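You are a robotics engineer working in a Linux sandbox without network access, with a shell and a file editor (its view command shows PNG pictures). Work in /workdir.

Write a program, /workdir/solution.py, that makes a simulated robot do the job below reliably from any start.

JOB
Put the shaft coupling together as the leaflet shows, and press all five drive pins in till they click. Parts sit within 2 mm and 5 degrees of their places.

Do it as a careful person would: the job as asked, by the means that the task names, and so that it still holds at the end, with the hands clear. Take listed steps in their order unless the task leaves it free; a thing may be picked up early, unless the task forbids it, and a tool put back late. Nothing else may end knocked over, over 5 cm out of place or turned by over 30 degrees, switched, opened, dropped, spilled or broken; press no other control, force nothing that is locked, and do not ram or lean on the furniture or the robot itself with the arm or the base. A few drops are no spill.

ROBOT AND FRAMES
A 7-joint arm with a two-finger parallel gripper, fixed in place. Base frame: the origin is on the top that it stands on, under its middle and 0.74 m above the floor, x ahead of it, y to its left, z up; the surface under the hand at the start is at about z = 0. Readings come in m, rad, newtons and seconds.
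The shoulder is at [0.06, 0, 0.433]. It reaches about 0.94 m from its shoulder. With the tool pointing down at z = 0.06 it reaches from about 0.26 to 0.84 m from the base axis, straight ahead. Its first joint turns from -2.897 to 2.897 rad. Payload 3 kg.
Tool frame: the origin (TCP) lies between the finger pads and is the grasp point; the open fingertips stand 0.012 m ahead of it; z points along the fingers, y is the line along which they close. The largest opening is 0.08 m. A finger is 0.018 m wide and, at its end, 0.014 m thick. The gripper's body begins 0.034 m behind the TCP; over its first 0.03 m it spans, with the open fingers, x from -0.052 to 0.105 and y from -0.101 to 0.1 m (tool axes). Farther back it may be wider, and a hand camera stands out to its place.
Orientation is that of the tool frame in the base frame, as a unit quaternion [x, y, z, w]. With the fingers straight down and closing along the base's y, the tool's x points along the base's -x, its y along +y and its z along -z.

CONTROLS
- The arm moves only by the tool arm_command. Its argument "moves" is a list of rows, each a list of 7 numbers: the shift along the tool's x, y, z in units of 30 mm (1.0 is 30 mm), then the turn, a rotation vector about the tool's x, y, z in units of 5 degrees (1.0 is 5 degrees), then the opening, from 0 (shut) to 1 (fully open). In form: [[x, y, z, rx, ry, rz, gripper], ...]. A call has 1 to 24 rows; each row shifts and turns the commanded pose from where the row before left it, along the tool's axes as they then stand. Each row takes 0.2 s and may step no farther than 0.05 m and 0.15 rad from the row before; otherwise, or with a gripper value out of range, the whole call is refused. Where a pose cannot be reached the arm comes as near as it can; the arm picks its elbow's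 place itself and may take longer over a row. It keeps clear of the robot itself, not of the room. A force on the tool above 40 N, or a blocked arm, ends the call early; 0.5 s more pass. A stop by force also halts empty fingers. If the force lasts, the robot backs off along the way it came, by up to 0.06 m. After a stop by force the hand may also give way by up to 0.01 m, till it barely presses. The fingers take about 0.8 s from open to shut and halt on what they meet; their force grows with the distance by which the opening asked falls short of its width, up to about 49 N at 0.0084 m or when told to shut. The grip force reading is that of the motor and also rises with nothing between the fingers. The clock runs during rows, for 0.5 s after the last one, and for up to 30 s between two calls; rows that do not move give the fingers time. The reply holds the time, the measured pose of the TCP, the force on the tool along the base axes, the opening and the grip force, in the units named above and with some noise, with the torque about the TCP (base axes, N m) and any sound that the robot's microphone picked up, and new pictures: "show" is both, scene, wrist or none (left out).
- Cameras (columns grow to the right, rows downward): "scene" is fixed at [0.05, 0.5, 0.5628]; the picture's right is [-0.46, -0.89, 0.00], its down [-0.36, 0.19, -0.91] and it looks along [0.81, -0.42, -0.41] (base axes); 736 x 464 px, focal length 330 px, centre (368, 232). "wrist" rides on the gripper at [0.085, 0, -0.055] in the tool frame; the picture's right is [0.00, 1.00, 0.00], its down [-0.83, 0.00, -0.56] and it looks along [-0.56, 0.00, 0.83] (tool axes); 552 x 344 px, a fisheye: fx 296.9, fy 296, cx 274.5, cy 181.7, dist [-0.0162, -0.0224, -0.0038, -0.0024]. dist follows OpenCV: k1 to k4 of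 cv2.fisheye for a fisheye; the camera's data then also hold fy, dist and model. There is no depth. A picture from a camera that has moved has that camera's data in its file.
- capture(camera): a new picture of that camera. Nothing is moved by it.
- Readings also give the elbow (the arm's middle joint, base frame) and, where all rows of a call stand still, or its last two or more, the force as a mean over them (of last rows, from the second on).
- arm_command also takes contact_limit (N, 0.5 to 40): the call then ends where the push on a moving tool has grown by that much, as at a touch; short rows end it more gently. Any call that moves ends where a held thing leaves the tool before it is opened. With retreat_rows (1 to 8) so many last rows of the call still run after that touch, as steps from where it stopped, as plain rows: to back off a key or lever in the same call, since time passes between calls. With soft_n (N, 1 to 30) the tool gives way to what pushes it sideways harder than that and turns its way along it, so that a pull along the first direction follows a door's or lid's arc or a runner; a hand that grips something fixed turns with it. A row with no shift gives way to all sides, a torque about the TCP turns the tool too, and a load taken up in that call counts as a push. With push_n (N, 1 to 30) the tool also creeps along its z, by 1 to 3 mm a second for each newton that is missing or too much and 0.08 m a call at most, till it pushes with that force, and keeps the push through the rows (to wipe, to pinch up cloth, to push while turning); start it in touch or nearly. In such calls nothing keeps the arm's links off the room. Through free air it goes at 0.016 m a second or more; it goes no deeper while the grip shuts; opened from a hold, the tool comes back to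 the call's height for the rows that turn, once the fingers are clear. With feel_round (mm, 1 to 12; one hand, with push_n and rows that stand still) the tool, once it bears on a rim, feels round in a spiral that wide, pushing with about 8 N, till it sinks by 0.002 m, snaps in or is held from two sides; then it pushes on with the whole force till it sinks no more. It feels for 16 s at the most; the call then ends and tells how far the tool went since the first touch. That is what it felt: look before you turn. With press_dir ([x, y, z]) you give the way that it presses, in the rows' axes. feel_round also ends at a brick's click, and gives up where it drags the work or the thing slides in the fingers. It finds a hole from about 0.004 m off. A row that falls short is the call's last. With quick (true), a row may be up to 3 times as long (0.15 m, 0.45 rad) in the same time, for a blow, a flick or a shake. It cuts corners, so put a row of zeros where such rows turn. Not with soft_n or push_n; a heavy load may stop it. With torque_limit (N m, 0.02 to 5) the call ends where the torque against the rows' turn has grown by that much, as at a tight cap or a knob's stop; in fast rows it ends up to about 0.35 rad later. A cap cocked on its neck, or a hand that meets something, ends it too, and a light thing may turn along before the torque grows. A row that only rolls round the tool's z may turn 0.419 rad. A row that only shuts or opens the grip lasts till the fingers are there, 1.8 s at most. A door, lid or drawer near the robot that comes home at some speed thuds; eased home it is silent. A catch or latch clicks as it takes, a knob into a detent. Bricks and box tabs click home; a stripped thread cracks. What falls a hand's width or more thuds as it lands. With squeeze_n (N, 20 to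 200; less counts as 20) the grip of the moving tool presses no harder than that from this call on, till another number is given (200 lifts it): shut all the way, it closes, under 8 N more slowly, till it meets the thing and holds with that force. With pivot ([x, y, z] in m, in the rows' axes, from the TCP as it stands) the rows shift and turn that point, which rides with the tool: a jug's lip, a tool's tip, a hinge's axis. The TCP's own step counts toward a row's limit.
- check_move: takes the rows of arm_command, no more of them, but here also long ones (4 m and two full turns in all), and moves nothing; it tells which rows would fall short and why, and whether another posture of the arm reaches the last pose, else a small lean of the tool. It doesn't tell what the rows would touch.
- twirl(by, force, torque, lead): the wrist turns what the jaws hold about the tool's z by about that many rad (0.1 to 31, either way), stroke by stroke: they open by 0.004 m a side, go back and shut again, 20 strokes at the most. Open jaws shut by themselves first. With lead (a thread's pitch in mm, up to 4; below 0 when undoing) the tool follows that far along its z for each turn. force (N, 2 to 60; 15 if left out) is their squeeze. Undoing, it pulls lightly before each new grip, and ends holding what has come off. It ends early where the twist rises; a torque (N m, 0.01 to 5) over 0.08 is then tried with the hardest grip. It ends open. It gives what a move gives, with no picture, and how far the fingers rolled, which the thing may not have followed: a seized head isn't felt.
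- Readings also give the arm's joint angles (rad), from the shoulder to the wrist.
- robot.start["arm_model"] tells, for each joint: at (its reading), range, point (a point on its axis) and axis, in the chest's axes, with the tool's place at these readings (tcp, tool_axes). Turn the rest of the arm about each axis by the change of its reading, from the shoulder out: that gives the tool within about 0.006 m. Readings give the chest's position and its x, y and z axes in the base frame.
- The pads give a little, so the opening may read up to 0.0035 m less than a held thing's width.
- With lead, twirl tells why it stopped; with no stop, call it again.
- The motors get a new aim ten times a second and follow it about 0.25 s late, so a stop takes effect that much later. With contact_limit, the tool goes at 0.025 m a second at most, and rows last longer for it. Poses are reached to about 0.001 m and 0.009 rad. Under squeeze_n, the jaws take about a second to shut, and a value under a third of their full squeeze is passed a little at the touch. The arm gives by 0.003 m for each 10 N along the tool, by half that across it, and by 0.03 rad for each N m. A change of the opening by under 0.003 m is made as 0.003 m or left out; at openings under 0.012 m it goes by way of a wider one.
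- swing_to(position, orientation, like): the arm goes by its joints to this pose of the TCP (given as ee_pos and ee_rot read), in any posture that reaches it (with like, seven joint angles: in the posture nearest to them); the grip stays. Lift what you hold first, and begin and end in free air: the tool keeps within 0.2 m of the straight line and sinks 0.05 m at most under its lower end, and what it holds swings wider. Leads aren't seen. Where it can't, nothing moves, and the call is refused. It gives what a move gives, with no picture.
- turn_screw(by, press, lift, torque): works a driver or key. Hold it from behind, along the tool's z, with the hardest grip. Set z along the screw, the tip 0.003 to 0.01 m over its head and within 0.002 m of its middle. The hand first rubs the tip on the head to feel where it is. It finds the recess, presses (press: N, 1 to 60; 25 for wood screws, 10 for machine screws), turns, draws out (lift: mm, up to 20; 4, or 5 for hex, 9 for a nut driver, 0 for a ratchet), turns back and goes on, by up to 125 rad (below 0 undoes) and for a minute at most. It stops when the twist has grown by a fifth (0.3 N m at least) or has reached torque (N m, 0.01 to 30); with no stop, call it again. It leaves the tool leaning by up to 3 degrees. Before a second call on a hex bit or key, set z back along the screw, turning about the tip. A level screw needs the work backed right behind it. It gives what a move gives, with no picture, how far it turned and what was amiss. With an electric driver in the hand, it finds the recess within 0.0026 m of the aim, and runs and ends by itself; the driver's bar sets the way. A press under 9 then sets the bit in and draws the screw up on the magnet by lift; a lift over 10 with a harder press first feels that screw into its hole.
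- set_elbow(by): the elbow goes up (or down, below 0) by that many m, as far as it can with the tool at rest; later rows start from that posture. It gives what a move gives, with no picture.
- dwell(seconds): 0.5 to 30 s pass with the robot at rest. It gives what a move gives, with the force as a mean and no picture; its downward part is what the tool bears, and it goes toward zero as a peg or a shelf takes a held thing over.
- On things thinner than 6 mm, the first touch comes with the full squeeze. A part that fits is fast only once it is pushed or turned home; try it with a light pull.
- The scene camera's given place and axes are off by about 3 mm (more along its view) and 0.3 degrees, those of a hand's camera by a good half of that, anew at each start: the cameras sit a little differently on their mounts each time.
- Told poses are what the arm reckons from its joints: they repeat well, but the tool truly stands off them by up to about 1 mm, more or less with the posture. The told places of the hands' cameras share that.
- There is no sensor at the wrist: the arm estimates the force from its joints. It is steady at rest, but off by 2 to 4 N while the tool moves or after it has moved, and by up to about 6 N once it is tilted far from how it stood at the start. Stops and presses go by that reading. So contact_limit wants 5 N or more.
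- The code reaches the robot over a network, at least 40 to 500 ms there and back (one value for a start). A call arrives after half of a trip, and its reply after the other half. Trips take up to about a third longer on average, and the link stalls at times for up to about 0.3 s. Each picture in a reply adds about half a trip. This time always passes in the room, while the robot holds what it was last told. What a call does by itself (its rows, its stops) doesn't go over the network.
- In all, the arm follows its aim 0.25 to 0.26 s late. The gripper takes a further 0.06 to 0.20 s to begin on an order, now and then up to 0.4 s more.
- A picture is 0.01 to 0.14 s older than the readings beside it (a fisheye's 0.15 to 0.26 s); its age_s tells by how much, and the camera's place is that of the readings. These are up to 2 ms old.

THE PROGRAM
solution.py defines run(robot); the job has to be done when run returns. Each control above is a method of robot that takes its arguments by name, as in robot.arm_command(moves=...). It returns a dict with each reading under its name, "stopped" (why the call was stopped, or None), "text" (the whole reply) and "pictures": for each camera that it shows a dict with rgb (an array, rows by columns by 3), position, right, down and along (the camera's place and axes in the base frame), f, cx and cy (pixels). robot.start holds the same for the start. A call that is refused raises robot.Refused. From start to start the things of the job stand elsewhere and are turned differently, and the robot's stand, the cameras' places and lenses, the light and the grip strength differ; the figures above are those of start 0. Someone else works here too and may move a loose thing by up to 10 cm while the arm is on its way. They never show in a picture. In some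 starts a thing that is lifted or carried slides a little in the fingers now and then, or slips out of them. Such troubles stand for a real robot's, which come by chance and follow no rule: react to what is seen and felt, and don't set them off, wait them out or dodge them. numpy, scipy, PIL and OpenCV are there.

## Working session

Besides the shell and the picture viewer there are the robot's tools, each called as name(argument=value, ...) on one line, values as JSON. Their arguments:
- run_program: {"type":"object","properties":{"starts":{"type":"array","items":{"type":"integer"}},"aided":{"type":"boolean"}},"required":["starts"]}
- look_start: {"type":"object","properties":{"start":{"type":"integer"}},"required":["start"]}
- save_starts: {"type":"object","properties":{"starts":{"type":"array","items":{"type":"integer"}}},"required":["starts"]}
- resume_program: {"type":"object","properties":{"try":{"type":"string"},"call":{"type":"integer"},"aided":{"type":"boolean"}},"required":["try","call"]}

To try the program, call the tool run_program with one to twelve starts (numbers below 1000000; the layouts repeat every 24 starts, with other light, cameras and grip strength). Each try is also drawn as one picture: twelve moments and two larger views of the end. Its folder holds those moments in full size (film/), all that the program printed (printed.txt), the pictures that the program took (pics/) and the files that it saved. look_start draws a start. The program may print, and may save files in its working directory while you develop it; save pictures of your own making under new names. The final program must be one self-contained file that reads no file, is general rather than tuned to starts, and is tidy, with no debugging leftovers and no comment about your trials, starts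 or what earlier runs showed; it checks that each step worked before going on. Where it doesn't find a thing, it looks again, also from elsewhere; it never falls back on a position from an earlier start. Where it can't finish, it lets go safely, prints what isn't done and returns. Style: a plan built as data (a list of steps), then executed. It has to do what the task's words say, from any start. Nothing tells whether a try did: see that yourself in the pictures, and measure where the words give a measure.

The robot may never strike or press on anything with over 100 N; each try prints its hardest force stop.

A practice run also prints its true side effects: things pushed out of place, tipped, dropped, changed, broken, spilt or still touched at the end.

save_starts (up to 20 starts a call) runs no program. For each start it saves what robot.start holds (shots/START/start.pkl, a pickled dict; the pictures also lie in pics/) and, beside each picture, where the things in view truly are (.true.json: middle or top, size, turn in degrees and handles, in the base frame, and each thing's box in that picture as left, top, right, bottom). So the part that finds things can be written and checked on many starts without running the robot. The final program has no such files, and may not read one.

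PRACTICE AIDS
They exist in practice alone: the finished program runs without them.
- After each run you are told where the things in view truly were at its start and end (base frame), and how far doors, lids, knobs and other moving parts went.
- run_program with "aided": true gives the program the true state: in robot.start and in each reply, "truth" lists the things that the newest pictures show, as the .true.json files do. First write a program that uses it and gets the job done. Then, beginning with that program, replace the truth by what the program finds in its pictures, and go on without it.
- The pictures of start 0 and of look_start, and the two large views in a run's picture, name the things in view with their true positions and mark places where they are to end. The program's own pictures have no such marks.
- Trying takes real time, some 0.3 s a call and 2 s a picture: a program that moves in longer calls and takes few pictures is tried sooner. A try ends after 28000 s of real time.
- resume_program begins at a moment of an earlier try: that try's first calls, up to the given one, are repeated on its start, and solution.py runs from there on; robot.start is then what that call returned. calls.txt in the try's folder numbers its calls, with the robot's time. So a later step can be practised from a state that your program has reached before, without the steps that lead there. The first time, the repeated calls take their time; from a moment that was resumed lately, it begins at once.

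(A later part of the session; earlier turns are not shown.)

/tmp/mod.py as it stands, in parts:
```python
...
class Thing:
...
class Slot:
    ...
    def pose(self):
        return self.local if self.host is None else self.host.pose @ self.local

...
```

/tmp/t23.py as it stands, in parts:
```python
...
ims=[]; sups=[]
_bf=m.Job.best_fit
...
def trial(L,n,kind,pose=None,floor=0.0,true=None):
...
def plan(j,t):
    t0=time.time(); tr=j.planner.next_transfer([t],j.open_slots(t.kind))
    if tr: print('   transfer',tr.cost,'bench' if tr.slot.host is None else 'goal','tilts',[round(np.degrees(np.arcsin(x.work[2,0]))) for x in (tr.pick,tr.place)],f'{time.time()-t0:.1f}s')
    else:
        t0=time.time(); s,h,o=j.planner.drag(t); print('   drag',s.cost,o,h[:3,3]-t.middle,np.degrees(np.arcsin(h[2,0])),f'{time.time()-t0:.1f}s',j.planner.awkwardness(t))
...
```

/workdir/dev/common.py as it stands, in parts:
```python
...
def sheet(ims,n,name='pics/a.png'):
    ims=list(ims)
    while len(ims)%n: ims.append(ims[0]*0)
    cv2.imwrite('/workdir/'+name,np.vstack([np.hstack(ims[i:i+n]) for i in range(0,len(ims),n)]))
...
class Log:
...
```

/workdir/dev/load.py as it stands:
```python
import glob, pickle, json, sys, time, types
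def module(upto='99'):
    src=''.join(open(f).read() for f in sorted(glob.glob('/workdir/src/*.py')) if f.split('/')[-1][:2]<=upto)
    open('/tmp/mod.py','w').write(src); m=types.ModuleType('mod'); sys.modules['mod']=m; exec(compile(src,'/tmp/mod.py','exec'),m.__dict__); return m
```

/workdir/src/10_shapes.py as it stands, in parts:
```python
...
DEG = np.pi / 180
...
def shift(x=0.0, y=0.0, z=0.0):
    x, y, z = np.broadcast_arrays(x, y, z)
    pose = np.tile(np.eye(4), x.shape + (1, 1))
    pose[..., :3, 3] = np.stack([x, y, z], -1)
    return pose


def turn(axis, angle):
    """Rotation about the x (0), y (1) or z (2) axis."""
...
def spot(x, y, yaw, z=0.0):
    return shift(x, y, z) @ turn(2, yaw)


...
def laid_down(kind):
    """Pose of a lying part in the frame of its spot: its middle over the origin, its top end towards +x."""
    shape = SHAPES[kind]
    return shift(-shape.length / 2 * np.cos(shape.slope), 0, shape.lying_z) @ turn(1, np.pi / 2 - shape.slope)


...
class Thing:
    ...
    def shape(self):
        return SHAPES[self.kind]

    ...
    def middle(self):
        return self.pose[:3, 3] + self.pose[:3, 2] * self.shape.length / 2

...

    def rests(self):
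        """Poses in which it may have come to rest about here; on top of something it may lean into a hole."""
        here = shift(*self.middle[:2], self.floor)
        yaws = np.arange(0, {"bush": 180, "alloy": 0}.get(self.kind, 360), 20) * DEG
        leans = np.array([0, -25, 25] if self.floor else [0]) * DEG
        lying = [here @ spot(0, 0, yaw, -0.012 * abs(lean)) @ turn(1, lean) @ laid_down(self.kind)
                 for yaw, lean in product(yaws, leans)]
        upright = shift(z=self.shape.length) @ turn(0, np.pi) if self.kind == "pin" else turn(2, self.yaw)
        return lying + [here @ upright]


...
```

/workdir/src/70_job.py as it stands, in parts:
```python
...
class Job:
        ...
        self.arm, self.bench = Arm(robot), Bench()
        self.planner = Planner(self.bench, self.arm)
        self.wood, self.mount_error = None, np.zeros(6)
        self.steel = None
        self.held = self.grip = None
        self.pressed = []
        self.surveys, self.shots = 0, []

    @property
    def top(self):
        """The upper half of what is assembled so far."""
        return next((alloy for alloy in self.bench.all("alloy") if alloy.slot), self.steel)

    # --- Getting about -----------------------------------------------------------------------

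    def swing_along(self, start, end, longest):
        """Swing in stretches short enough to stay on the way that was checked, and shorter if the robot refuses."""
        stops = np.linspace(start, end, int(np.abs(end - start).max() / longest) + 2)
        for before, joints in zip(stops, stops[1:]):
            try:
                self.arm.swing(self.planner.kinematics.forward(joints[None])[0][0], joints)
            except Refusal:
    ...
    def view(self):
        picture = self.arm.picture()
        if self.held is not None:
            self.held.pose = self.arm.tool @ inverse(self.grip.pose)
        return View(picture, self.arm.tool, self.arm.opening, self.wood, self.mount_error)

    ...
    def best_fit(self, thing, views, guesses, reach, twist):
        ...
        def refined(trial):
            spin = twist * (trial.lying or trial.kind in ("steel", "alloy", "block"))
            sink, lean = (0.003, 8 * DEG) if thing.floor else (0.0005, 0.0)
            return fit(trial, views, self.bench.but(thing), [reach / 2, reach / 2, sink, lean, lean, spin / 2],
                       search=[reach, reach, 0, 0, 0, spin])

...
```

```bash
cd /workdir && sed -n 301,610p src/70_job.py
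```

```text
        thing, grip = transfer.thing, transfer.grip
        self.arm.set_jaws(grip.opening)
        self.hover(transfer.pick)
        view = self.view()
        self.locate(thing, view)
        work = thing.pose @ grip.pose
        for other in self.bench.but(thing):
            if other.slot is None and distance_to(other.shape, apply(inverse(other.pose), [work[:3, 3]]))[0] < 0.05:
                with suppress(Setback):
                    self.bench.relocate(other, self.fit_level(other, [view], 0.004, 2 * DEG))
        distance, angle = gap(work, transfer.pick.work)
        room = self.bench.room(work, finger_spheres(grip.opening), thing)[0]
        if distance > 0.005 or angle > 8 * DEG or room < -0.0015:
            return False
        self.lower(work, (max(transfer.pick.lift, 0.02), 0.005, 0.0))
        self.require_reached(transfer.pick, work, 0.003)
        miss = inverse(work) @ self.arm.tool
        self.arm.set_jaws(0.0)
        self.held, self.grip = thing, replace(grip, pose=grip.pose @ shift(miss[0, 3], 0, miss[2, 3]))
        thing.slot, thing.done, thing.floor = None, False, 0.0
        self.require_held()
        self.withdraw(transfer.pick.lift)
        return True

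    def draw_out(self, thing):
        """Have a close look at a thing that can't be lifted where it is, and drag it into the open if that is so."""
        self.locate(thing, self.look_down_on(thing, 1)[0])
        if self.planner.awkwardness(thing) < np.inf:
            return
        stance, hold, opening = self.planner.drag(thing)
        self.arm.set_jaws(opening)
        self.hover(stance)
        self.lower(stance.work, (0.02, 0.005, 0.0))
        self.arm.move(hold, stride=0.004, contact_limit=TOUCH_N)
        self.arm.set_jaws(0.0)
        in_hand = inverse(self.arm.tool) @ thing.pose
        self.arm.move(stance.work, stride=0.004, contact_limit=NUDGE_N)
        thing.pose = self.arm.tool @ in_hand
        self.arm.set_jaws(opening)
        if thing.on_its_head:   # a finger pushes it over
            self.arm.glide(shift(z=0.025) @ self.arm.tool, stride=0.008)
            self.arm.move(self.arm.tool @ shift(y=opening / 2 + 0.012), stride=0.004, contact_limit=TOUCH_N)
            thing.pose = spot(*self.arm.tool[:2, 3], heading(-hold[:3, 1])) @ laid_down(thing.kind)
        self.withdraw(stance.lift)

    def insert(self, work, way_in, lift, offsets):
        """Lead the held part into its slot, trying beside the aim if it lands on the rim."""
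        self.lower(work, [lift])
        for offset in apply(turn(2, heading(work[:3, 1])), offsets):
            aim = shift(*offset) @ work
            self.arm.glide(shift(z=way_in + 0.006) @ aim, stride=0.005)
            self.lower(aim, [way_in + 0.0025])
            self.arm.move(aim, stride=0.0015, contact_limit=INSERT_N)
            self.require_held()
            if self.arm.tool[2, 3] - aim[2, 3] < 0.0025:
                return True
            self.arm.glide(shift(z=0.004) @ self.arm.tool, stride=0.004)
        self.arm.glide(shift(z=lift) @ work)
        return False

    def mate(self, stance, slot, spin):
        """Measure both the held part and its host, and bring them together."""
        aside = HANDLING[self.held.kind].aside
        for look, offsets in enumerate(PROBES):
            if aside or look:
                self.arm.glide(hovering(stance.work, stance.lift, aside))
            view = self.view()
            self.require_held()
            self.measure_grip(view)
            self.bench.relocate(slot.host, self.fit_level(slot.host, [view], 0.007, 4 * DEG))
            if self.insert(release_pose(slot, spin, self.grip), entry(slot, self.grip), stance.lift, offsets):
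                return
        raise Setback(f"the {self.held.kind} doesn't go in")

    def place(self, stance, slot, spin):
        self.hover(stance)
        if slot.host is None:
            self.lower(stance.work, [stance.lift])
            self.arm.move(shift(z=0.0007) @ stance.work, stride=0.002, contact_limit=INSERT_N)
            self.require_held()
        else:
            self.mate(stance, slot, spin)
        self.arm.set_jaws(self.grip.width + 0.010)
        self.held.pose, self.held.slot = slot.pose @ spin, slot if slot.host else None
        self.held = None
        self.withdraw(stance.lift)

    def bear_down(self, work, force):
        """Push with a growing force, which is then kept up, till the work pose is reached; False if it isn't."""
        clicks, push = self.arm.clicks, 0.0
        for _ in range(45):
            push = self.arm.sink(np.clip((force - push) * 0.00015, -0.001, 0.003))
            clicked = self.arm.clicks > clicks
            arrived = self.arm.tool[2, 3] - work[2, 3] < (0.004 if clicked else 0.002)
            if push is None or arrived and push > force * (0.4 if clicked else 0.7):
                break
        return arrived

    def push_down(self, thing, seat, force):
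        """Push a thing down with the shut fingertips; returns whether it got to its seat."""
        self.arm.set_jaws(0.0)
        top, lift = shift(*seat[:3, 3] + thing.shape.length * UP), thing.pose[2, 3] - seat[2, 3] + 0.008
        rated = [(stance.cost + 3 * abs(tilt), stance) for tilt in np.array([0, 12, -12, 25, -22, 35]) * DEG
                 for stance in self.planner.stances(
                     top @ SPINS @ pointing(tilt) @ shift(0.009 * np.sign(tilt), 0, -0.012), lift, 0.0, thing)]
        if not rated:
            raise Setback(f"no way to reach the top of the {thing.kind}")
        stance = min(rated, key=lambda pair: pair[0] + 0.05 * np.abs(pair[1].joints - self.arm.joints).sum())[1]
        self.hover(stance)
        host = self.fit_level(thing.host, [self.view()], 0.004, 3 * DEG)
        work = shift(*(host - thing.host.pose)[:2, 3]) @ stance.work
        self.bench.relocate(thing.host, host)
        for _ in range(3):
            self.lower(work, (lift, lift - 0.004))
            seated = self.bear_down(work, force)
            self.arm.glide(shift(z=lift) @ self.arm.tool, stride=0.008)
            if seated:
                thing.pose = shift(z=seat[2, 3] - thing.slot.pose[2, 3]) @ thing.slot.pose
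                break
        else:
            self.planner.barred.append(stance.work)
        self.arm.glide(stance.hover)
        return seated

    # --- Steps -------------------------------------------------------------------------------

    def open_slots(self, kind):
        if kind == "bush":
            slots = [Slot(shift(x, y, POCKET_FLOOR), self.steel, hole, STEEL_TOP - POCKET_FLOOR)
                     for hole, (x, y) in enumerate(BOLT_CIRCLE)]
        elif kind == "pin":
            slots = [Slot(shift(x, y, PIN_LOOSE), self.top, hole, FLANGE - PIN_LOOSE, HUB_LIFT)
                     for hole, (x, y) in enumerate(BOLT_CIRCLE)]
        else:
            slots = [Slot(shift(z=STEEL_TOP - SPIGOT if kind == "plug" else COLLAR_TOP), self.steel, 0, SPIGOT)]
        taken = [thing.slot.hole for thing in self.bench.all(kind) if thing.done]
        return [slot for slot in slots if slot.hole not in taken]

    def hardest_first(self, slots):
        """Pin holes in the order of filling: those that a leaning hand reaches well stay free the longest."""
        pin = Thing("pin", laid_down("pin"))
        rated = self.planner.places(pin, standing_grips(pin)[0][1], slots)
        return sorted(slots, key=lambda slot: -min((s.cost for s, at, _ in rated if at is slot), default=np.inf))

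    def make_room(self):
        """Move away the pins that would be hard to get at beside the finished coupling."""
        later = Planner(self.bench.plus(Thing("alloy", self.open_slots("alloy")[0].pose)), self.arm)
        for pin in self.bench.all("pin"):
            for _ in range(3):
                awkward = later.awkwardness(pin) if gap(pin.pose, self.steel.pose)[0] < 0.25 else 0.0
                if awkward < 3.5 or awkward < self.planner.awkwardness(pin) + 1.0:
                    break
                transfer = self.planner.transfer([pin], self.planner.stopovers(pin, lying=True))
                if transfer is not None and self.pick(transfer):
                    self.place(transfer.place, transfer.slot, transfer.spin)

    def seat(self, kind, count):
        """Bring parts of this kind into their places until so many are there."""
        for _ in range(10):
            waiting = [thing for thing in self.bench.all(kind) if not thing.done]
            if len(self.bench.all(kind)) - len(waiting) >= count:
                return
            if not waiting:
                raise Setback(f"no {kind} in sight")
            goals, halfway = self.open_slots(kind), []
            if kind == "pin":
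                waiting = [pin for pin in waiting if pin.slot] or waiting
                goal, *halfway = self.hardest_first(goals)
                goals = [goal]
            if kind == "alloy":
                views = self.look_down_on(waiting[0], 1)
                waiting[0].pose = self.fit_half(waiting[0], views)
                self.turn_to_keyway(waiting[0], views)
            transfer = self.planner.next_transfer(waiting, goals, halfway)
            if transfer is None:
                if self.planner.awkwardness(waiting[0]) < np.inf or waiting[0].slot:
                    raise Setback(f"no way to take a {kind} to its place")
                self.draw_out(waiting[0])
            elif self.pick(transfer):
                self.place(transfer.place, transfer.slot, transfer.spin)
                if transfer.slot in goals:
                    self.check_seat(transfer.thing, self.view())
        raise Setback(f"the {kind} doesn't get to its place")

    def check_seat(self, thing, view):
        """Count the thing as done if it sits as it should; else it will be taken out and set again."""
        seat, pose = thing.pose, self.fit_seated(thing, view)
        if thing.kind == "alloy":
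            yaw = heading(pose[:3, 0])
            thing.done = gap(pose, seat)[0] < 0.002 and abs(wrap(yaw - thing.yaw)) < 1.2 * DEG
            thing.pose = spot(*pose[:2, 3], yaw, seat[2, 3]) if thing.done else pose
        elif thing.kind != "pin" and pose[2, 3] - seat[2, 3] > 0.003:
            thing.pose = pose
            thing.done = self.push_down(thing, seat, NUDGE_N)
        else:
            thing.done = True

    def press(self, count):
        """Press pins home until so many have clicked."""
        while len(self.pressed) < count:
            self.seat("pin", len(self.pressed) + 1)
            pin = next(pin for pin in self.bench.all("pin") if pin.done and pin not in self.pressed)
            if not self.push_down(pin, shift(z=PIN_HOME - PIN_LOOSE) @ pin.slot.pose, PRESS_N):
                raise Setback("the pin doesn't click home")
            self.pressed.append(pin)

    def move_clear(self):
        self.look_down_on(self.steel, 1)
        self.arm.glide(shift(z=0.08) @ self.arm.tool)

    # --- When a step fails -------------------------------------------------------------------

    def let_go(self):
        """Get the hand off the work, and set down whatever it holds on a free spot."""
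        if self.held is not None and not self.holding():
            self.arm.set_jaws(self.grip.opening)
            self.held = None
        thing = self.held
        self.arm.move(shift(z=0.03) @ self.arm.tool, stride=0.008)
        if thing is not None:
            thing.pose = self.arm.tool @ inverse(self.grip.pose)
            upright, lying = np.eye(4), laid_down(thing.kind)
            for rest in {"alloy": [upright], "pin": [lying, TOPPLING]}.get(thing.kind, [upright, lying]):
                options = self.planner.places(thing, self.grip, self.planner.bench_slots(thing, rest))
                if options:
                    self.place(*options[0])
                    return
            raise Setback(f"no place to set the {thing.kind} down")

    def take_stock(self, kind, views):
        """See afresh which of the open slots for a kind hold a part."""
        self.bench.things = [t for t in self.bench.things if t.kind != kind or t.done or t.slot is None]
        stock = []
        for slot in self.open_slots(kind):
            thing = Thing(kind, slot.pose, slot)
            for view in views if all(shows_top(thing, view) for view in views) else []:
                with suppress(Setback):
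                    self.fit_seated(thing, view, LIKELY)
                    stock.append(thing)
                    break
        self.bench.things += stock
        return stock

    def recover(self):
        """Put down what is held, and find out anew where everything is."""
        self.let_go()
        self.survey()
        views = self.look_down_on(self.steel, 2)
        due = next(kind for kind in HANDLING if kind == "pin" or self.open_slots(kind))
        if due != "alloy" or not self.take_stock(due, views):
            self.bench.relocate(self.top, self.fit_half(self.top, views))
        stock = self.take_stock(due, views)
        self.read_map()
        for stand in [self.top] + self.bench.all("block"):
            self.search_on_top_of(stand, due)
        for thing in stock if due in ("bush", "plug") else []:
            self.check_seat(thing, views[-1])


@dataclass
class Step:
    words: str
    action: callable
    arguments: tuple = ()


PLAN = [
    Step("map the bench", Job.survey),
    Step("measure the steel half and its keyway", Job.study_steel),
    Step("move away pins that the coupling would hem in", Job.make_room),
    *[Step(f"put bush {n} into a pocket", Job.seat, ("bush", n)) for n in range(1, 6)],
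    Step("put the plug into the bore", Job.seat, ("plug", 1)),
    Step("put the alloy half on, keyway over keyway", Job.seat, ("alloy", 1)),
    *[step for n in range(1, 6) for step in (Step(f"set pin {n} into its hole", Job.seat, ("pin", n)),
                                             Step(f"press pin {n} till it clicks", Job.press, (n,)))],
    Step("move clear", Job.move_clear),
]
ATTEMPTS = 6


def carry_out(job, step):
    for attempt in range(ATTEMPTS):
        try:
            if attempt:
                job.recover()
            step.action(job, *step.arguments)
            return True
        except Setback as setback:
            print(f"{step.words}: {setback}")
    return False


def run(robot):
    job = Job(robot)
    for index, step in enumerate(PLAN):
        if not carry_out(job, step):
            with suppress(Setback):
                job.let_go()
                job.arm.glide(shift(z=0.08) @ job.arm.tool)
            print("Not done: " + "; ".join(step.words for step in PLAN[index:]))
            return
    print("The coupling is assembled and all five pins have clicked.")
```

```bash
cd /workdir && ls && ls tries 2>/dev/null | tail -20; cat /tmp/t23.py; echo ------; cat /tmp/t24.py; echo -----; cat dev/tr.sh; cat dev/common.py
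```

```text
build.sh
dev
pics
runs
shots
solution.py
src
start0
import sys; sys.path.insert(0,'/workdir/dev')
from common import *
m=module('70'); globals().update(m.__dict__)
ims=[]; sups=[]
_bf=m.Job.best_fit
def bf(self,*a):
    r=_bf(self,*a); sups.append(round(r[1],2)); return r
m.Job.best_fit=bf
def trial(L,n,kind,pose=None,floor=0.0,true=None):
    j=job_at(m,L); v=L.view(n); sups.clear()
    f=[f for f in L.fits if f[4][-1]==n and f[2]==kind]
    if pose is None: pose=f[0][3]
    others=[Thing(k,p) for k,p,h in f[0][5]] if f else [t for t in j.bench.things if t.kind!=kind or t.done]
    t=Thing(kind,pose,floor=floor); j.bench.things=others+[t]; j.steel=j.bench.all('steel')[0]; t0=time.time()
    try: t.pose=j.fit_loose(t,v)
    except Setback as e: print(n,'SETBACK',sups); return
    print(n,kind,sups,'err',(t.middle-true)*1000,'axis',t.pose[:3,2],f'{time.time()-t0:.1f}s',flush=True)
    ims.append(dots(m,v,[t],others,3,400)); return j,t
def plan(j,t):
    t0=time.time(); tr=j.planner.next_transfer([t],j.open_slots(t.kind))
    if tr: print('   transfer',tr.cost,'bench' if tr.slot.host is None else 'goal','tilts',[round(np.degrees(np.arcsin(x.work[2,0]))) for x in (tr.pick,tr.place)],f'{time.time()-t0:.1f}s')
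    else:
        t0=time.time(); s,h,o=j.planner.drag(t); print('   drag',s.cost,o,h[:3,3]-t.middle,np.degrees(np.arcsin(h[2,0])),f'{time.time()-t0:.1f}s',j.planner.awkwardness(t))
L=Log(m,'023_start30')
plan(*trial(L,70,'bush',shift(.660,.1713,.046),.046,[.6546,.1804,.056]))
plan(*trial(L,129,'plug',shift(.5784,.0613),0,[.579,.060,.02]))
L=Log(m,'023_start36')
for n in (24,25,41): r=trial(L,n,'bush',shift(.2808,.5201,.046),.046,[.281,.522,.052])
plan(*r)
L=Log(m,'023_start45')
for n in sorted(L.pics)[-2:]: r=trial(L,n,'bush',shift(.599,.031),0,[0.599,0.028,0.011])
plan(*r)
L=Log(m,'023_start26')
for n in sorted(L.pics)[-2:]: r=trial(L,n,'bush',shift(.561,.038),0,[0.564,0.038,0.01]) or r
plan(*r)
sheet(ims[:8],4)
------
# regression: fit_loose on every logged pick view of earlier runs
import sys; sys.path.insert(0,'/workdir/dev')
from common import *
m=module('70'); globals().update(m.__dict__)
n=0;worst=0
for d in sys.argv[1:]:
    L=Log(m,d); j=job_at(m,L); seen=set()
    for f in L.fits:
        if f[1]=='fit_level' and f[8][0]==0.006 and f[4][-1] not in seen:
            seen.add(f[4][-1]); best=max([g for g in L.fits if g[1]=='fit_level' and g[8][0]==0.006 and g[4]==f[4]],key=lambda g:g[10])
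            t,vs,others=L.case(best,best[9]); ref=t.middle; t.pose=shift(0.003,-0.002)@t.pose; j.bench.things=others+[t]
            try: t.pose=j.fit_loose(t,vs[0])
            except Setback: print(d,f[4],f[2],'SETBACK',best[10]); continue
            e=np.linalg.norm(t.middle-ref); a=np.degrees(np.arccos(min(t.pose[:3,2]@best[9][:3,2],1))); n+=1; worst=max(worst,e)
            if e>0.0006 or a>2: print(d,f[4],f[2],'diff',(t.middle-ref)*1000,a,best[10])
print(n,worst)
-----
#!/bin/bash
# dev/tr.sh TRY FROM_TIME TO_TIME : condensed trace
awk -v a=$2 -v b=$3 '{t=substr($1,2)+0} t>=a && t<=b' /workdir/runs/$1*/trace.txt | grep -v -E "\] map |fit_level (steel|alloy|block)|vias|STEP" | sed -E 's/ q \[.*//; s/ +/ /g; s/stopped in //; s/the force on the tool changed.*/TOUCH/; s/; the commanded.*//; s/TRUE-ERR/E/; s/\[ /[/g' | cut -c1-${W:-150}
import sys; sys.path.insert(0,'/workdir/dev')
from load import *
import numpy as np, cv2
np.set_printoptions(precision=2,suppress=True,linewidth=200)
NAMES={'leaflet':'shaft','steel':'steel','alloy':'alloy','block':'pin b','plug':'centr','bush':'buffe','pin':'drive'}
KIND={v:k for k,v in NAMES.items()}
def campose(p):
    C=np.eye(4); C[:3,3]=p['position']; u,_,v=np.linalg.svd(np.array([p['right'],p['down'],p['along']]).T); C[:3,:3]=u@v; return C
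def mount(st):
    from scipy.spatial.transform import Rotation
    T=np.eye(4); T[:3,3]=st['ee_pos']; T[:3,:3]=Rotation.from_quat(st['ee_rot']).as_matrix()
    return np.linalg.inv(T)@campose(st['pictures']['wrist'])
def overlay(m,view,things,others=(),scale=3,box=None,col=(0,255,0)):
    im=cv2.resize(view.rgb[...,::-1].copy(),None,fx=scale,fy=scale,interpolation=cv2.INTER_CUBIC); allp=[]
    for t in things:
        e=m.Edges(view,t,[o for o in others if o is not t],3); allp.append(e.pixels)
        for p in e.pixels: cv2.circle(im,tuple(np.round((p+.5)*scale-.5).astype(int).tolist()),0,col,-1)
    if box:
        c=(np.vstack(allp).mean(0)*scale).astype(int) if len(np.vstack(allp)) else np.array(im.shape[1::-1])//2
        x=np.clip(c[0]-box//2,0,im.shape[1]-box); y=np.clip(c[1]-box//2,0,im.shape[0]-box); im=im[y:y+box,x:x+box]
    return im
def sheet(ims,n,name='pics/a.png'):
    ims=list(ims)
    while len(ims)%n: ims.append(ims[0]*0)
    cv2.imwrite('/workdir/'+name,np.vstack([np.hstack(ims[i:i+n]) for i in range(0,len(ims),n)]))
class FakeRobot:
    class Refused(Exception): pass
def load_job(m,s):
    st,things,leaf,posts,inland=pickle.load(open(f'/workdir/dev/maps/map{s}.pkl','rb')); r=FakeRobot(); r.start=st; j=m.Job(r); b=j.bench
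    b.things=[m.Thing(k,p) for k,p in things]; b.leaflet,b.posts,b.inland=leaf,posts,inland; j.steel=b.all('steel')[0]; return j
def draw_map(m,things,leaf,posts,S=520,label=''):
    im=np.full((int(1.0*S),int(1.25*S),3),255,np.uint8); px=lambda p:(int((0.8-p[1])*S),int((1.0-p[0])*S))
    col={'pin':(0,0,0),'bush':(0,100,255),'plug':(0,180,200),'block':(60,140,60),'steel':(90,90,90),'alloy':(190,190,190)}
    for k,pose in things:
        sh=m.SHAPES[k]
        for part in [m.Shape(drums=[d]) for d in sh.drums] or [sh]:
            cv2.fillConvexPoly(im,cv2.convexHull(np.array([px(p) for p in m.apply(pose,part.skin())])),col[k])
    if leaf is not None: cv2.polylines(im,[cv2.convexHull(np.array([px(p) for p in m.apply(leaf,m.LEAFLET_SKIN)]))],True,(255,0,0))
    for c in posts: cv2.circle(im,px(c),int(.015*S),(0,255-int(c[2]*1000),255),1)
    cv2.polylines(im,[cv2.convexHull(np.array([px(p) for p in m.STAND.skin()]))],True,(0,0,0)); cv2.putText(im,label,(5,20),0,.7,(0,0,0)); im[0]=im[:,0]=0
    return im
class Log:
    def __init__(s,m,run):
        s.m=m; s.L=pickle.load(open(glob.glob(f'/workdir/runs/{run}*/log.pkl')[-1],'rb')); s.pics={e[1]:e for e in s.L if e[0]=='pic'}; s.fits=[e for e in s.L if e[0]=='fit']
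        last=s.pics[max(s.pics)]; s.wood,s.mount=last[5],last[6]; s.cache={}
    def view(s,n):
        if n not in s.cache:
            e=s.pics[n]; p=dict(e[2]); p['rgb']=cv2.imdecode(p['rgb'],1); v=s.m.View(p,e[3],e[4],s.wood if e[5] is None else e[5],s.mount); v.truth=p['truth']; s.cache[n]=v
        return s.cache[n]
    def case(s,f,pose=None):
        m=s.m; others=[m.Thing(k,p) for k,p,h in f[5]]; host=[o for o,x in zip(others,f[5]) if x[2]]
        return m.Thing(f[2],f[3] if pose is None else pose,m.Slot(np.eye(4),host[0]) if host else None),[s.view(n) for n in f[4]],others
    def find(s,who,n,kind=None): return [f for f in s.fits if f[1]==who and f[4][-1]==n and kind in(None,f[2])]
def dots(m,view,things,others,scale,box,cols=((0,255,0),(255,0,255))):
    im=cv2.resize(np.clip(view.rgb[...,::-1]*(110/np.median(view.rgb[...,1])),0,255).astype(np.uint8),None,fx=scale,fy=scale,interpolation=cv2.INTER_CUBIC); allp=[]
    for t,col in zip(things,cols):
        e=m.Edges(view,t,others,3); allp.append(e.pixels)
        for p in e.pixels: cv2.circle(im,tuple(np.round((p+.5)*scale-.5).astype(int).tolist()),1,col,-1)
    a=np.vstack(allp); c=((a.max(0)+a.min(0))/2*scale).astype(int) if len(a) else np.array(im.shape[1::-1])//2
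    x=np.clip(c[0]-box//2,0,im.shape[1]-box); y=np.clip(c[1]-box//2,0,im.shape[0]-box); return im[y:y+box,x:x+box]
def job_from_log(m,L,e):
    r=FakeRobot(); r.start=L.L[0][1]; j=m.Job(r); b=j.bench
    b.things=[m.Thing(k,p) for k,p in e[1]]; b.leaflet,b.posts,b.inland=e[2],e[3],e[4].astype(float); j.steel=b.all('steel')[0]; return j
def job_at(m,L,n=None,entry=None):
    """job in the state at the start of plan step n (or of the last one)"""
    d=[e[2] for e in L.L if e[0]=='state' and n in(None,e[1])][-1]
    r=FakeRobot(); r.start=dict(L.L[0][1]); r.start['joint angles']=list(d['joints']); j=m.Job(r); b=j.bench
    b.things=[m.Thing(k,p,None,dn) for k,p,dn,_ in d['things']]
    for t,(_,_,_,sl) in zip(b.things,d['things']): t.slot=sl and m.Slot(sl[0],b.things[sl[1]],*sl[2:])
    b.leaflet,b.posts,b.inland=d['leaflet'],d['posts'],d['inland'].astype(float); j.steel=b.all('steel')[0]; j.pressed=[b.things[i] for i in d['pressed']]
    return j
```

```bash
cd /workdir && ls runs | tail -12; for r in 025_start35 025_start33 025_start41 025_start44; do echo == $r; cat runs/$r*/printed.txt | cut -c1-160 | tail -12; done; grep -n -i -E "drop|fault|SETBACK" runs/025_start35*/trace.txt | cut -c1-200 | head -30
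```

```text
023_start36
023_start45
024_start26
024_start30
024_start36
024_start45
025_start24
025_start33
025_start35
025_start40
025_start41
025_start44
== 025_start35
set pin 2 into its hole: the arm was stopped: the held thing left the tool; the commanded pose is now the measured one
set pin 2 into its hole: the arm was stopped: stopped in row 2: the held thing left the tool; the commanded pose is now the measured one
set pin 3 into its hole: dropped on purpose
set pin 4 into its hole: dropped on purpose
set pin 4 into its hole: dropped on purpose
set pin 5 into its hole: no way to get hold of the pin
set pin 5 into its hole: no way to get hold of the pin
set pin 5 into its hole: no pin in sight
set pin 5 into its hole: no way to get hold of the pin
set pin 5 into its hole: the pin isn't where it was
set pin 5 into its hole: no pin in sight
Not done: set pin 5 into its hole; press pin 5 till it clicks; move clear
== 025_start33
put the plug into the bore: dropped on purpose
put the plug into the bore: dropped on purpose
put the plug into the bore: dropped on purpose
put the plug into the bore: the arm was stopped: stopped in row 4: the held thing left the tool; the commanded pose is now the measured one
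put the alloy half on, keyway over keyway: dropped on purpose
put the alloy half on, keyway over keyway: no alloy in sight
put the alloy half on, keyway over keyway: no alloy in sight
put the alloy half on, keyway over keyway: the alloy isn't where it was
put the alloy half on, keyway over keyway: no alloy in sight
put the alloy half on, keyway over keyway: no alloy in sight
Not done: put the alloy half on, keyway over keyway; set pin 1 into its hole; press pin 1 till it clicks; set pin 2 into its hole; press pin 2 till it clicks; s
== 025_start41
put bush 1 into a pocket: dropped on purpose
put bush 5 into a pocket: dropped on purpose
put the alloy half on, keyway over keyway: dropped on purpose
put the alloy half on, keyway over keyway: no alloy in sight
put the alloy half on, keyway over keyway: no alloy in sight
put the alloy half on, keyway over keyway: no alloy in sight
put the alloy half on, keyway over keyway: no alloy in sight
put the alloy half on, keyway over keyway: no alloy in sight
Not done: put the alloy half on, keyway over keyway; set pin 1 into its hole; press pin 1 till it clicks; set pin 2 into its hole; press pin 2 till it clicks; s
== 025_start44
put bush 2 into a pocket: dropped on purpose
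put bush 2 into a pocket: dropped on purpose
put bush 3 into a pocket: dropped on purpose
put the plug into the bore: dropped on purpose
put the plug into the bore: the plug doesn't go in
put the plug into the bore: dropped on purpose
put the plug into the bore: dropped on purpose
put the plug into the bore: dropped on purpose
put the plug into the bore: the arm was stopped: stopped in row 4: the held thing left the tool; the commanded pose is now the measured one
Not done: put the plug into the bore; put the alloy half on, keyway over keyway; set pin 1 into its hole; press pin 1 till it clicks; set pin 2 into its hole; p
66:[277] FAULT bush [0.17 0.53 0.11] from coupling 0.099
93:[415] FAULT plug [0.26 0.38 0.12] from coupling 0.093
118:[586] FAULT plug [0.19 0.43 0.14] from coupling 0.008
175:[880] FAULT pin [0.16 0.46 0.21] from coupling 0.03
230:[1260] !! SETBACK in pick the arm was stopped: stopped in row 2: the held thing left the tool; the commanded pose is now the measured one
260:[1430] FAULT pin [0.39 0.08 0.14] from coupling 0.412
303:[1686] FAULT pin [0.23 0.5  0.15] from coupling 0.086
316:[1811] FAULT pin [0.26 0.49 0.14] from coupling 0.095
357:[2007] !! SETBACK in drag no way to get hold of the pin
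368:[2086] !! SETBACK in drag no way to get hold of the pin
391:[2267] !! SETBACK in drag no way to get hold of the pin
402:[2345] !! SETBACK in draw_out the pin isn't where it was
```

```bash
cd /workdir; cat dev/summ.py; cat dev/faults2.py
```

```text
"""python dev/summ.py 010 [starts] : one line per try + oddities"""
import sys,glob,re
for d in sorted(glob.glob(f'/workdir/runs/{sys.argv[1]}_*')):
    if sys.argv[2:] and d.split('start')[-1] not in sys.argv[2:]: continue
    L=open(d+'/trace.txt').read().split('\n'); seq=''; odd=[]; grips=[]
    for l in L:
        l=re.sub(' +',' ',l)
        if 'PLAN' in l: k=l.split()[3]; seq+=' '+{'bush':'b','plug':'g','alloy':'a','pin':'p'}[k]+('>B'+l.split()[2][1:] if '-> bench' in l else '')
        elif 'TOUCH' in l: seq+='.'
        elif 'pick False' in l: seq+='?'
        elif 'insert False' in l: seq+='X'
        elif l.split()[1:2]==['STEP']: pass
        elif 'REFUSED' in l: seq+='R'
        elif ' push ' in l: seq+='!' if 'True' in l else '~'
        elif 'SETBACK' in l: seq+=' ##'; odd.append(l[:100])
        elif 'snap' in l and 'STOP' not in l: pass
        elif any(w in l for w in('STOP','heard','reach','short','posture','Error','Traceback')): odd.append(l[:150])
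        elif 'measure_grip' in l:
            grips.append(l)
            if len(grips)%2==0:
                a,b=[float(x.split('sup ')[1][:4]) for x in grips[-2:]]
                if a<.65 or b>a+.25: odd.append(grips[-2][:120]+' || '+grips[-1].split('sup')[1][:90])
        elif 'sup ' in l and float(l.split('sup ')[1][:4])<.55 and 'block' not in l: odd.append(l[:130])
    print(d.split('/')[-1],seq,L[-2])
    for o in odd[:int(__import__('os').environ.get('N',14))]: print('    ',o)

# ===== dev only: let go at a random point of the carry, to practise the recovery =====
_RNG = []; _place0 = Job.place
def _place(self, stance, slot, spin):
    if not _RNG: _RNG.append(np.random.default_rng(int(abs(self.steel.pose[0, 3]) * 1e6)))
    rng = _RNG[0]; kind = self.held.kind
    if slot.host is None or rng.random() > {'bush': .25, 'plug': .5, 'alloy': .4, 'pin': .3}[kind]: return _place0(self, stance, slot, spin)
    way = [self.arm.joints] + self.planner.way(stance.joints, load_spheres(self.held, self.grip), self.held)
    u = rng.uniform(0.3, 1.0) * (len(way) - 1); i = int(u)
    for q in way[1:i + 1] + [way[i] + (u - i) * (way[i + 1] - way[i])]: self.swing_along(self.arm.joints, q, 1.1)
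    _say('FAULT', kind, self.arm.tool[:3, 3], 'from coupling', round(float(np.linalg.norm((self.arm.tool - self.steel.pose)[:2, 3])), 3))
    self.arm.set_jaws(self.grip.opening + 0.01); self.arm.set_jaws(0.0)
    raise Setback('dropped on purpose')
Job.place = _place
```

```bash
cd /workdir && W=170 dev/tr.sh 025_start35 1811 2400 | grep -v -E "swing|move " | head -60; grep -n "pin" runs/025_start35*/trace.txt | tail -3 | cut -c1-400
```

```text
[1811] FAULT pin [0.26 0.49 0.14] from coupling 0.095
[1813] arm_command ['heard: thud'] F [-2.6, 1.7, -1.3] at [257.6 485.2 137.5]
[1871] stock pin []
[1871] PLAN w43 pin at [262. 532.31 7.8 ] -> bench cost 1.1 (0.3,0.0) tilts -7,-7
[1886] fit_level pin v170 sup 0.92 d [0.46 2.83 0.19] r [-0. -0. -1.51] E [-0.75 -0.33 -0. ] 
[1886] fit_level pin v170 sup 0.92 d [-1.7 0.44 0.26] r [0. 0. 2.54] E [-0.7 -0.25 0.06] 
[1886] fit_level pin v170 sup 0.43 d [-0.13 3.4 -0.01] r [0. 0. -3.73] E [-1.33 0.24 -0.21] 
[1896] pick True 0.0421
[1908] PLAN w18 pin at [4.22 637.56 7.8 ] -> alloy4 cost 1.2 (0.5,0.1) tilts 45,-39
[1919] fit_level pin v171 sup 0.97 d [-0.37 -0.72 0.1 ] r [0. -0. -1.01] E [-0.79 -0.14 -0.09] 
[1919] fit_level pin v171 sup 0.97 d [-1.01 0.3 0.1 ] r [0. -0. 1.76] E [-0.79 -0.14 -0.1 ] 
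[1919] fit_level pin v171 sup 0.46 d [-1.46 -0.59 -0.12] r [-0. 0. 3.54] E [-1.88 -0.01 -0.31] 
[1929] pick True 0.0168
[1936] measure_grip pin v172 sup 0.92 d [0.67 -0.44 0.65] r [-0. 0.43 0. ] E [-0.14 0.93 0.7 ] 
[1936] measure_grip pin v172 sup 0.85 d [3.3 -0.52 -0.81] r [-0. 1.58 0. ] E [2.45 2.37 0.16] 
[1944] insert True way 10.0 off [0.25 0.35 0.35] F [-0.6, 1.7, 2.7]
[1950] fit_seated pin v173 sup 0.91 d [0.06 -0.13 -0.01] r [-0.89 -0.16 0. ] E [-0.63 -0.06 0.2 ] 
[1975] arm_command ['heard: snap'] F [-1.4, -2.1, 12.5] at [216.8 442.3 86.1]
[1980] push True
[1980] PLAN w18 pin at [465.79 97.33 7.8 ] -> bench cost 1.6 (1.3,0.0) tilts 0,0
[1992] fit_level pin v175 sup 0.60 d [-3.36 0.97 -0.13] r [-0. 0. -5.13] E [22.64 6.45 -10.33] 
[1992] fit_level pin v175 sup 0.23 d [0.9 -2.96 0.02] r [0. -0. -0.99] E [-9.31 -0.64 -10.18] 
[1992] fit_level pin v175 sup 0.52 d [-4.83 -0.16 -0.06] r [0. 0. -2.36] E [21.17 5.32 -10.26] 
[1992] ANY REST pin v175 sup 0.68 [497.79 97.51 7.78] [-0.99 -0.13 0.1 ]
[1992] pick False 0.0281
[2007] fit_level pin v176 sup 0.59 d [-2.84 -1.1 0.05] r [-0. 0. -3.17] E [-1.72 6.11 -10.15] 
[2007] fit_level pin v176 sup 0.42 d [-1.28 5.49 0.09] r [0. -0. 1.2] E [21.36 11.94 -10.24] 
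[2007] fit_level pin v176 sup 0.70 d [-1.59 -1.07 0.05] r [0. -0. 8.48] E [-0.47 6.14 -10.15] 
[2007] ANY REST pin v176 sup 0.74 [475.32 101.68 7.89] [-0.94 -0.33 0.1 ]
[2007] !! SETBACK in drag no way to get hold of the pin
[2063] stock pin []
[2086] fit_level pin v186 sup 0.38 d [1.42 3.76 0.11] r [-0. -0. -1.74] E [166.85 -335.88 -10.08] 
[2086] fit_level pin v186 sup 0.12 d [5.4 -0.47 0.01] r [-0. 0. -0.86] E [201.02 -372.43 -10.19] 
[2086] fit_level pin v186 sup 0.41 d [1.5 2.56 0.1 ] r [-0. -0. -9.38] E [166.94 -337.07 -10.09] 
[2086] ANY REST pin v186 sup 0.42 [644.77 -251.82 7.7 ] [-0.22 0.97 0.1 ]
[2086] !! SETBACK in drag no way to get hold of the pin
[2174] stock pin []
[2237] stock pin []
[2237] PLAN w18 pin at [463.79 98. 7.8 ] -> bench cost 1.6 (1.3,0.0) tilts 0,0
[2252] fit_level pin v211 sup 0.63 d [-2.37 0.35 -0.12] r [-0. 0. -4.08] E [24.18 4.29 -10.32] 
[2252] fit_level pin v211 sup 0.23 d [2.02 -3.98 0.06] r [0. -0. 0.92] E [-10.19 -0.98 -10.14] 
[2252] fit_level pin v211 sup 0.44 d [-3.78 -1.52 -0.1 ] r [0. 0. -7.13] E [22.77 2.42 -10.29] 
[2252] ANY REST pin v211 sup 0.61 [499.94 99.27 7.74] [-0.99 -0.07 0.1 ]
[2252] pick False 0.0278
[2267] fit_level pin v212 sup 0.54 d [-2.24 -1.48 -0. ] r [0. 0. -2.65] E [-0.86 5.24 -10.2 ] 
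[2267] fit_level pin v212 sup 0.38 d [-2.38 5.78 0.08] r [0. -0. 0.56] E [21.8 10.07 -10.24] 
[2267] fit_level pin v212 sup 0.75 d [-1.12 -1.38 0.01] r [0. -0. 6.25] E [0.26 5.35 -10.18] 
[2267] ANY REST pin v212 sup 0.76 [476.25 100.33 7.83] [-0.97 -0.23 0.1 ]
[2267] !! SETBACK in drag no way to get hold of the pin
[2322] stock pin []
[2345] fit_level pin v222 sup 0.29 d [-0.33 0.49 0.02] r [0. -0. 2.47] E [151.64 -371.54 -10.18] 
[2345] fit_level pin v222 sup 0.12 d [5.52 -0.56 0. ] r [-0. 0. -0.68] E [201.66 -371.76 -10.19] 
[2345] fit_level pin v222 sup 0.31 d [-1.3 0.75 0.03] r [-0. 0. 0.99] E [150.66 -371.28 -10.16] 
[2345] ANY REST pin v222 sup 0.38 [619.03 -279.04 7.82] [0.94 -0.33 0.1 ]
[2345] !! SETBACK in draw_out the pin isn't where it was
401:[2345]   ANY REST pin v222 sup 0.38 [ 619.03 -279.04    7.82] [ 0.94 -0.33  0.1 ]
402:[2345] !! SETBACK in draw_out the pin isn't where it was
406:[2420]   stock pin []
```

```bash
cd /workdir && cp -r src dev/src_025 && python - <<'E'
import re
p='src/10_shapes.py'; s=open(p).read()
old=s[s.index('    def rests(self):'):s.index('        upright = shift(z=self.shape.length) @ turn(0, np.pi) if self.kind')]
new='''    def rests(self):
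        """Poses in which it may have come to rest about here; it may lean into a hole, a pin also on a neighbour."""
        here, rise = shift(*self.middle[:2], self.floor), -0.012 if self.floor else 0.020
        yaws = np.arange(0, {"bush": 180, "alloy": 0}.get(self.kind, 360), 20) * DEG
        leans = np.array([0, -25, 25] if self.floor or self.kind == "pin" else [0]) * DEG
        lying = [here @ spot(0, 0, yaw, rise * abs(lean)) @ turn(1, lean) @ laid_down(self.kind)
                 for yaw, lean in product(yaws, leans)]
'''
s=s.replace(old,new)
s=s.replace('''    @property
    def on_its_head(self):''','''    @property
    def leaning(self):
        return self.lying and abs(self.pose[2, 2] - np.sin(self.shape.slope)) > 0.1

    @property
    def on_its_head(self):''')
open(p,'w').write(s)
p='src/70_job.py'; s=open(p).read()
s=s.replace("sink, lean = (0.003, 8 * DEG) if thing.floor else (0.0005, 0.0)","sink, lean = (0.003, 8 * DEG) if thing.floor or trial.leaning else (0.0005, 0.0)")
s=s.replace("ATTEMPTS = 6","ATTEMPTS = 9")
open(p,'w').write(s)
E
cat > /tmp/t25.py <<'E'
exec(open('/tmp/t23.py').read().split("L=Log(m,'023_start30')")[0])
L=Log(m,'025_start35')
for n in (175,176,211,212):
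    v=L.view(n); tr=[t for t in v.truth if 'drive' in str(t)]
    r=trial(L,n,'pin',None,0,[.476,.095,.018])
    if r: plan(*r)
sheet(ims[:8],4)
E
export OMP_NUM_THREADS=1; python /tmp/t25.py
```

```text
175 pin [0.6, 0.68] err [ 22.64   6.45 -10.33] axis [-0.99 -0.07  0.1 ] 4.4sTraceback (most recent call last):
  File "/tmp/t25.py", line 6, in <module>
    if r: plan(*r)
          ~~~~^^^^
  File "<string>", line 23, in plan
  File "/tmp/mod.py", line 1204, in drag
    raise Setback(f"no way to get hold of the {thing.kind}")
mod.Setback: no way to get hold of the pin
```

```bash
cd /workdir && cat > /tmp/t25.py <<'E'
exec(open('/tmp/t23.py').read().split("L=Log(m,'023_start30')")[0])
L=Log(m,'025_start35')
for n in (175,176,211,212):
    v=L.view(n); print([t for t in v.truth if 'drive' in str(t) and t.get('middle',[0])[0]>.4])
    r=trial(L,n,'pin',None,0,[.476,.095,.018])
    j,t=r
    res=[]
    for g in t.rests():
        p,s=_bf(j,t,[v],[g],0.012,10*DEG); tt=Thing('pin',p); res.append((round(s,2),(tt.middle*1000).round(1),p[:3,2].round(2)))
    for x in sorted(res,key=lambda x:-x[0])[:3]: print('    ',x)
sheet(ims[:8],4)
E
export OMP_NUM_THREADS=1; python /tmp/t25.py
```

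```text
[]
175 pin [0.6, 0.68] err [ 22.64   6.45 -10.33] axis [-0.99 -0.07  0.1 ] 4.7s
     (0.62, array([495.8,  97.1,  15.5]), array([ 0.93,  0.07, -0.35]))
     (0.57, array([496.7,  96.3,  13.3]), array([ 0.86,  0.23, -0.46]))
     (0.55, array([501.9,  96.3,  17.3]), array([ 0.8 , -0.2 ,  0.57]))
[]
176 pin [0.7, 0.99] err [-1.62  1.07 -0.17] axis [-0.86  0.03 -0.52] 5.5s
     (0.99, array([474.3,  96. ,  18. ]), array([-0.85,  0.04, -0.52]))
     (0.99, array([474.8,  96.5,  17.3]), array([-0.92, -0.05, -0.4 ]))
     (0.98, array([474.6,  96.3,  17.5]), array([-0.88,  0.  , -0.47]))
[]
211 pin [0.63, 0.61] err [ 24.18   4.29 -10.32] axis [-0.99 -0.07  0.1 ] 4.7s
     (0.62, array([499.9,  99.3,   7.8]), array([-0.99, -0.06,  0.1 ]))
     (0.58, array([513.8,  89.7,  18.8]), array([ 0.91,  0.31, -0.26]))
     (0.58, array([502.6,  97.5,  15. ]), array([-0.86, -0.06,  0.51]))
[]
212 pin [0.75, 0.99] err [-1.16  1.28 -0.54] axis [-0.88  0.   -0.47] 4.0s
     (0.99, array([474.8,  96.2,  17.6]), array([-0.88,  0.01, -0.48]))
     (0.98, array([475. ,  96.4,  17.3]), array([-0.92, -0.04, -0.4 ]))
     (0.75, array([476.2, 100.3,   7.8]), array([-0.97, -0.23,  0.1 ]))
```

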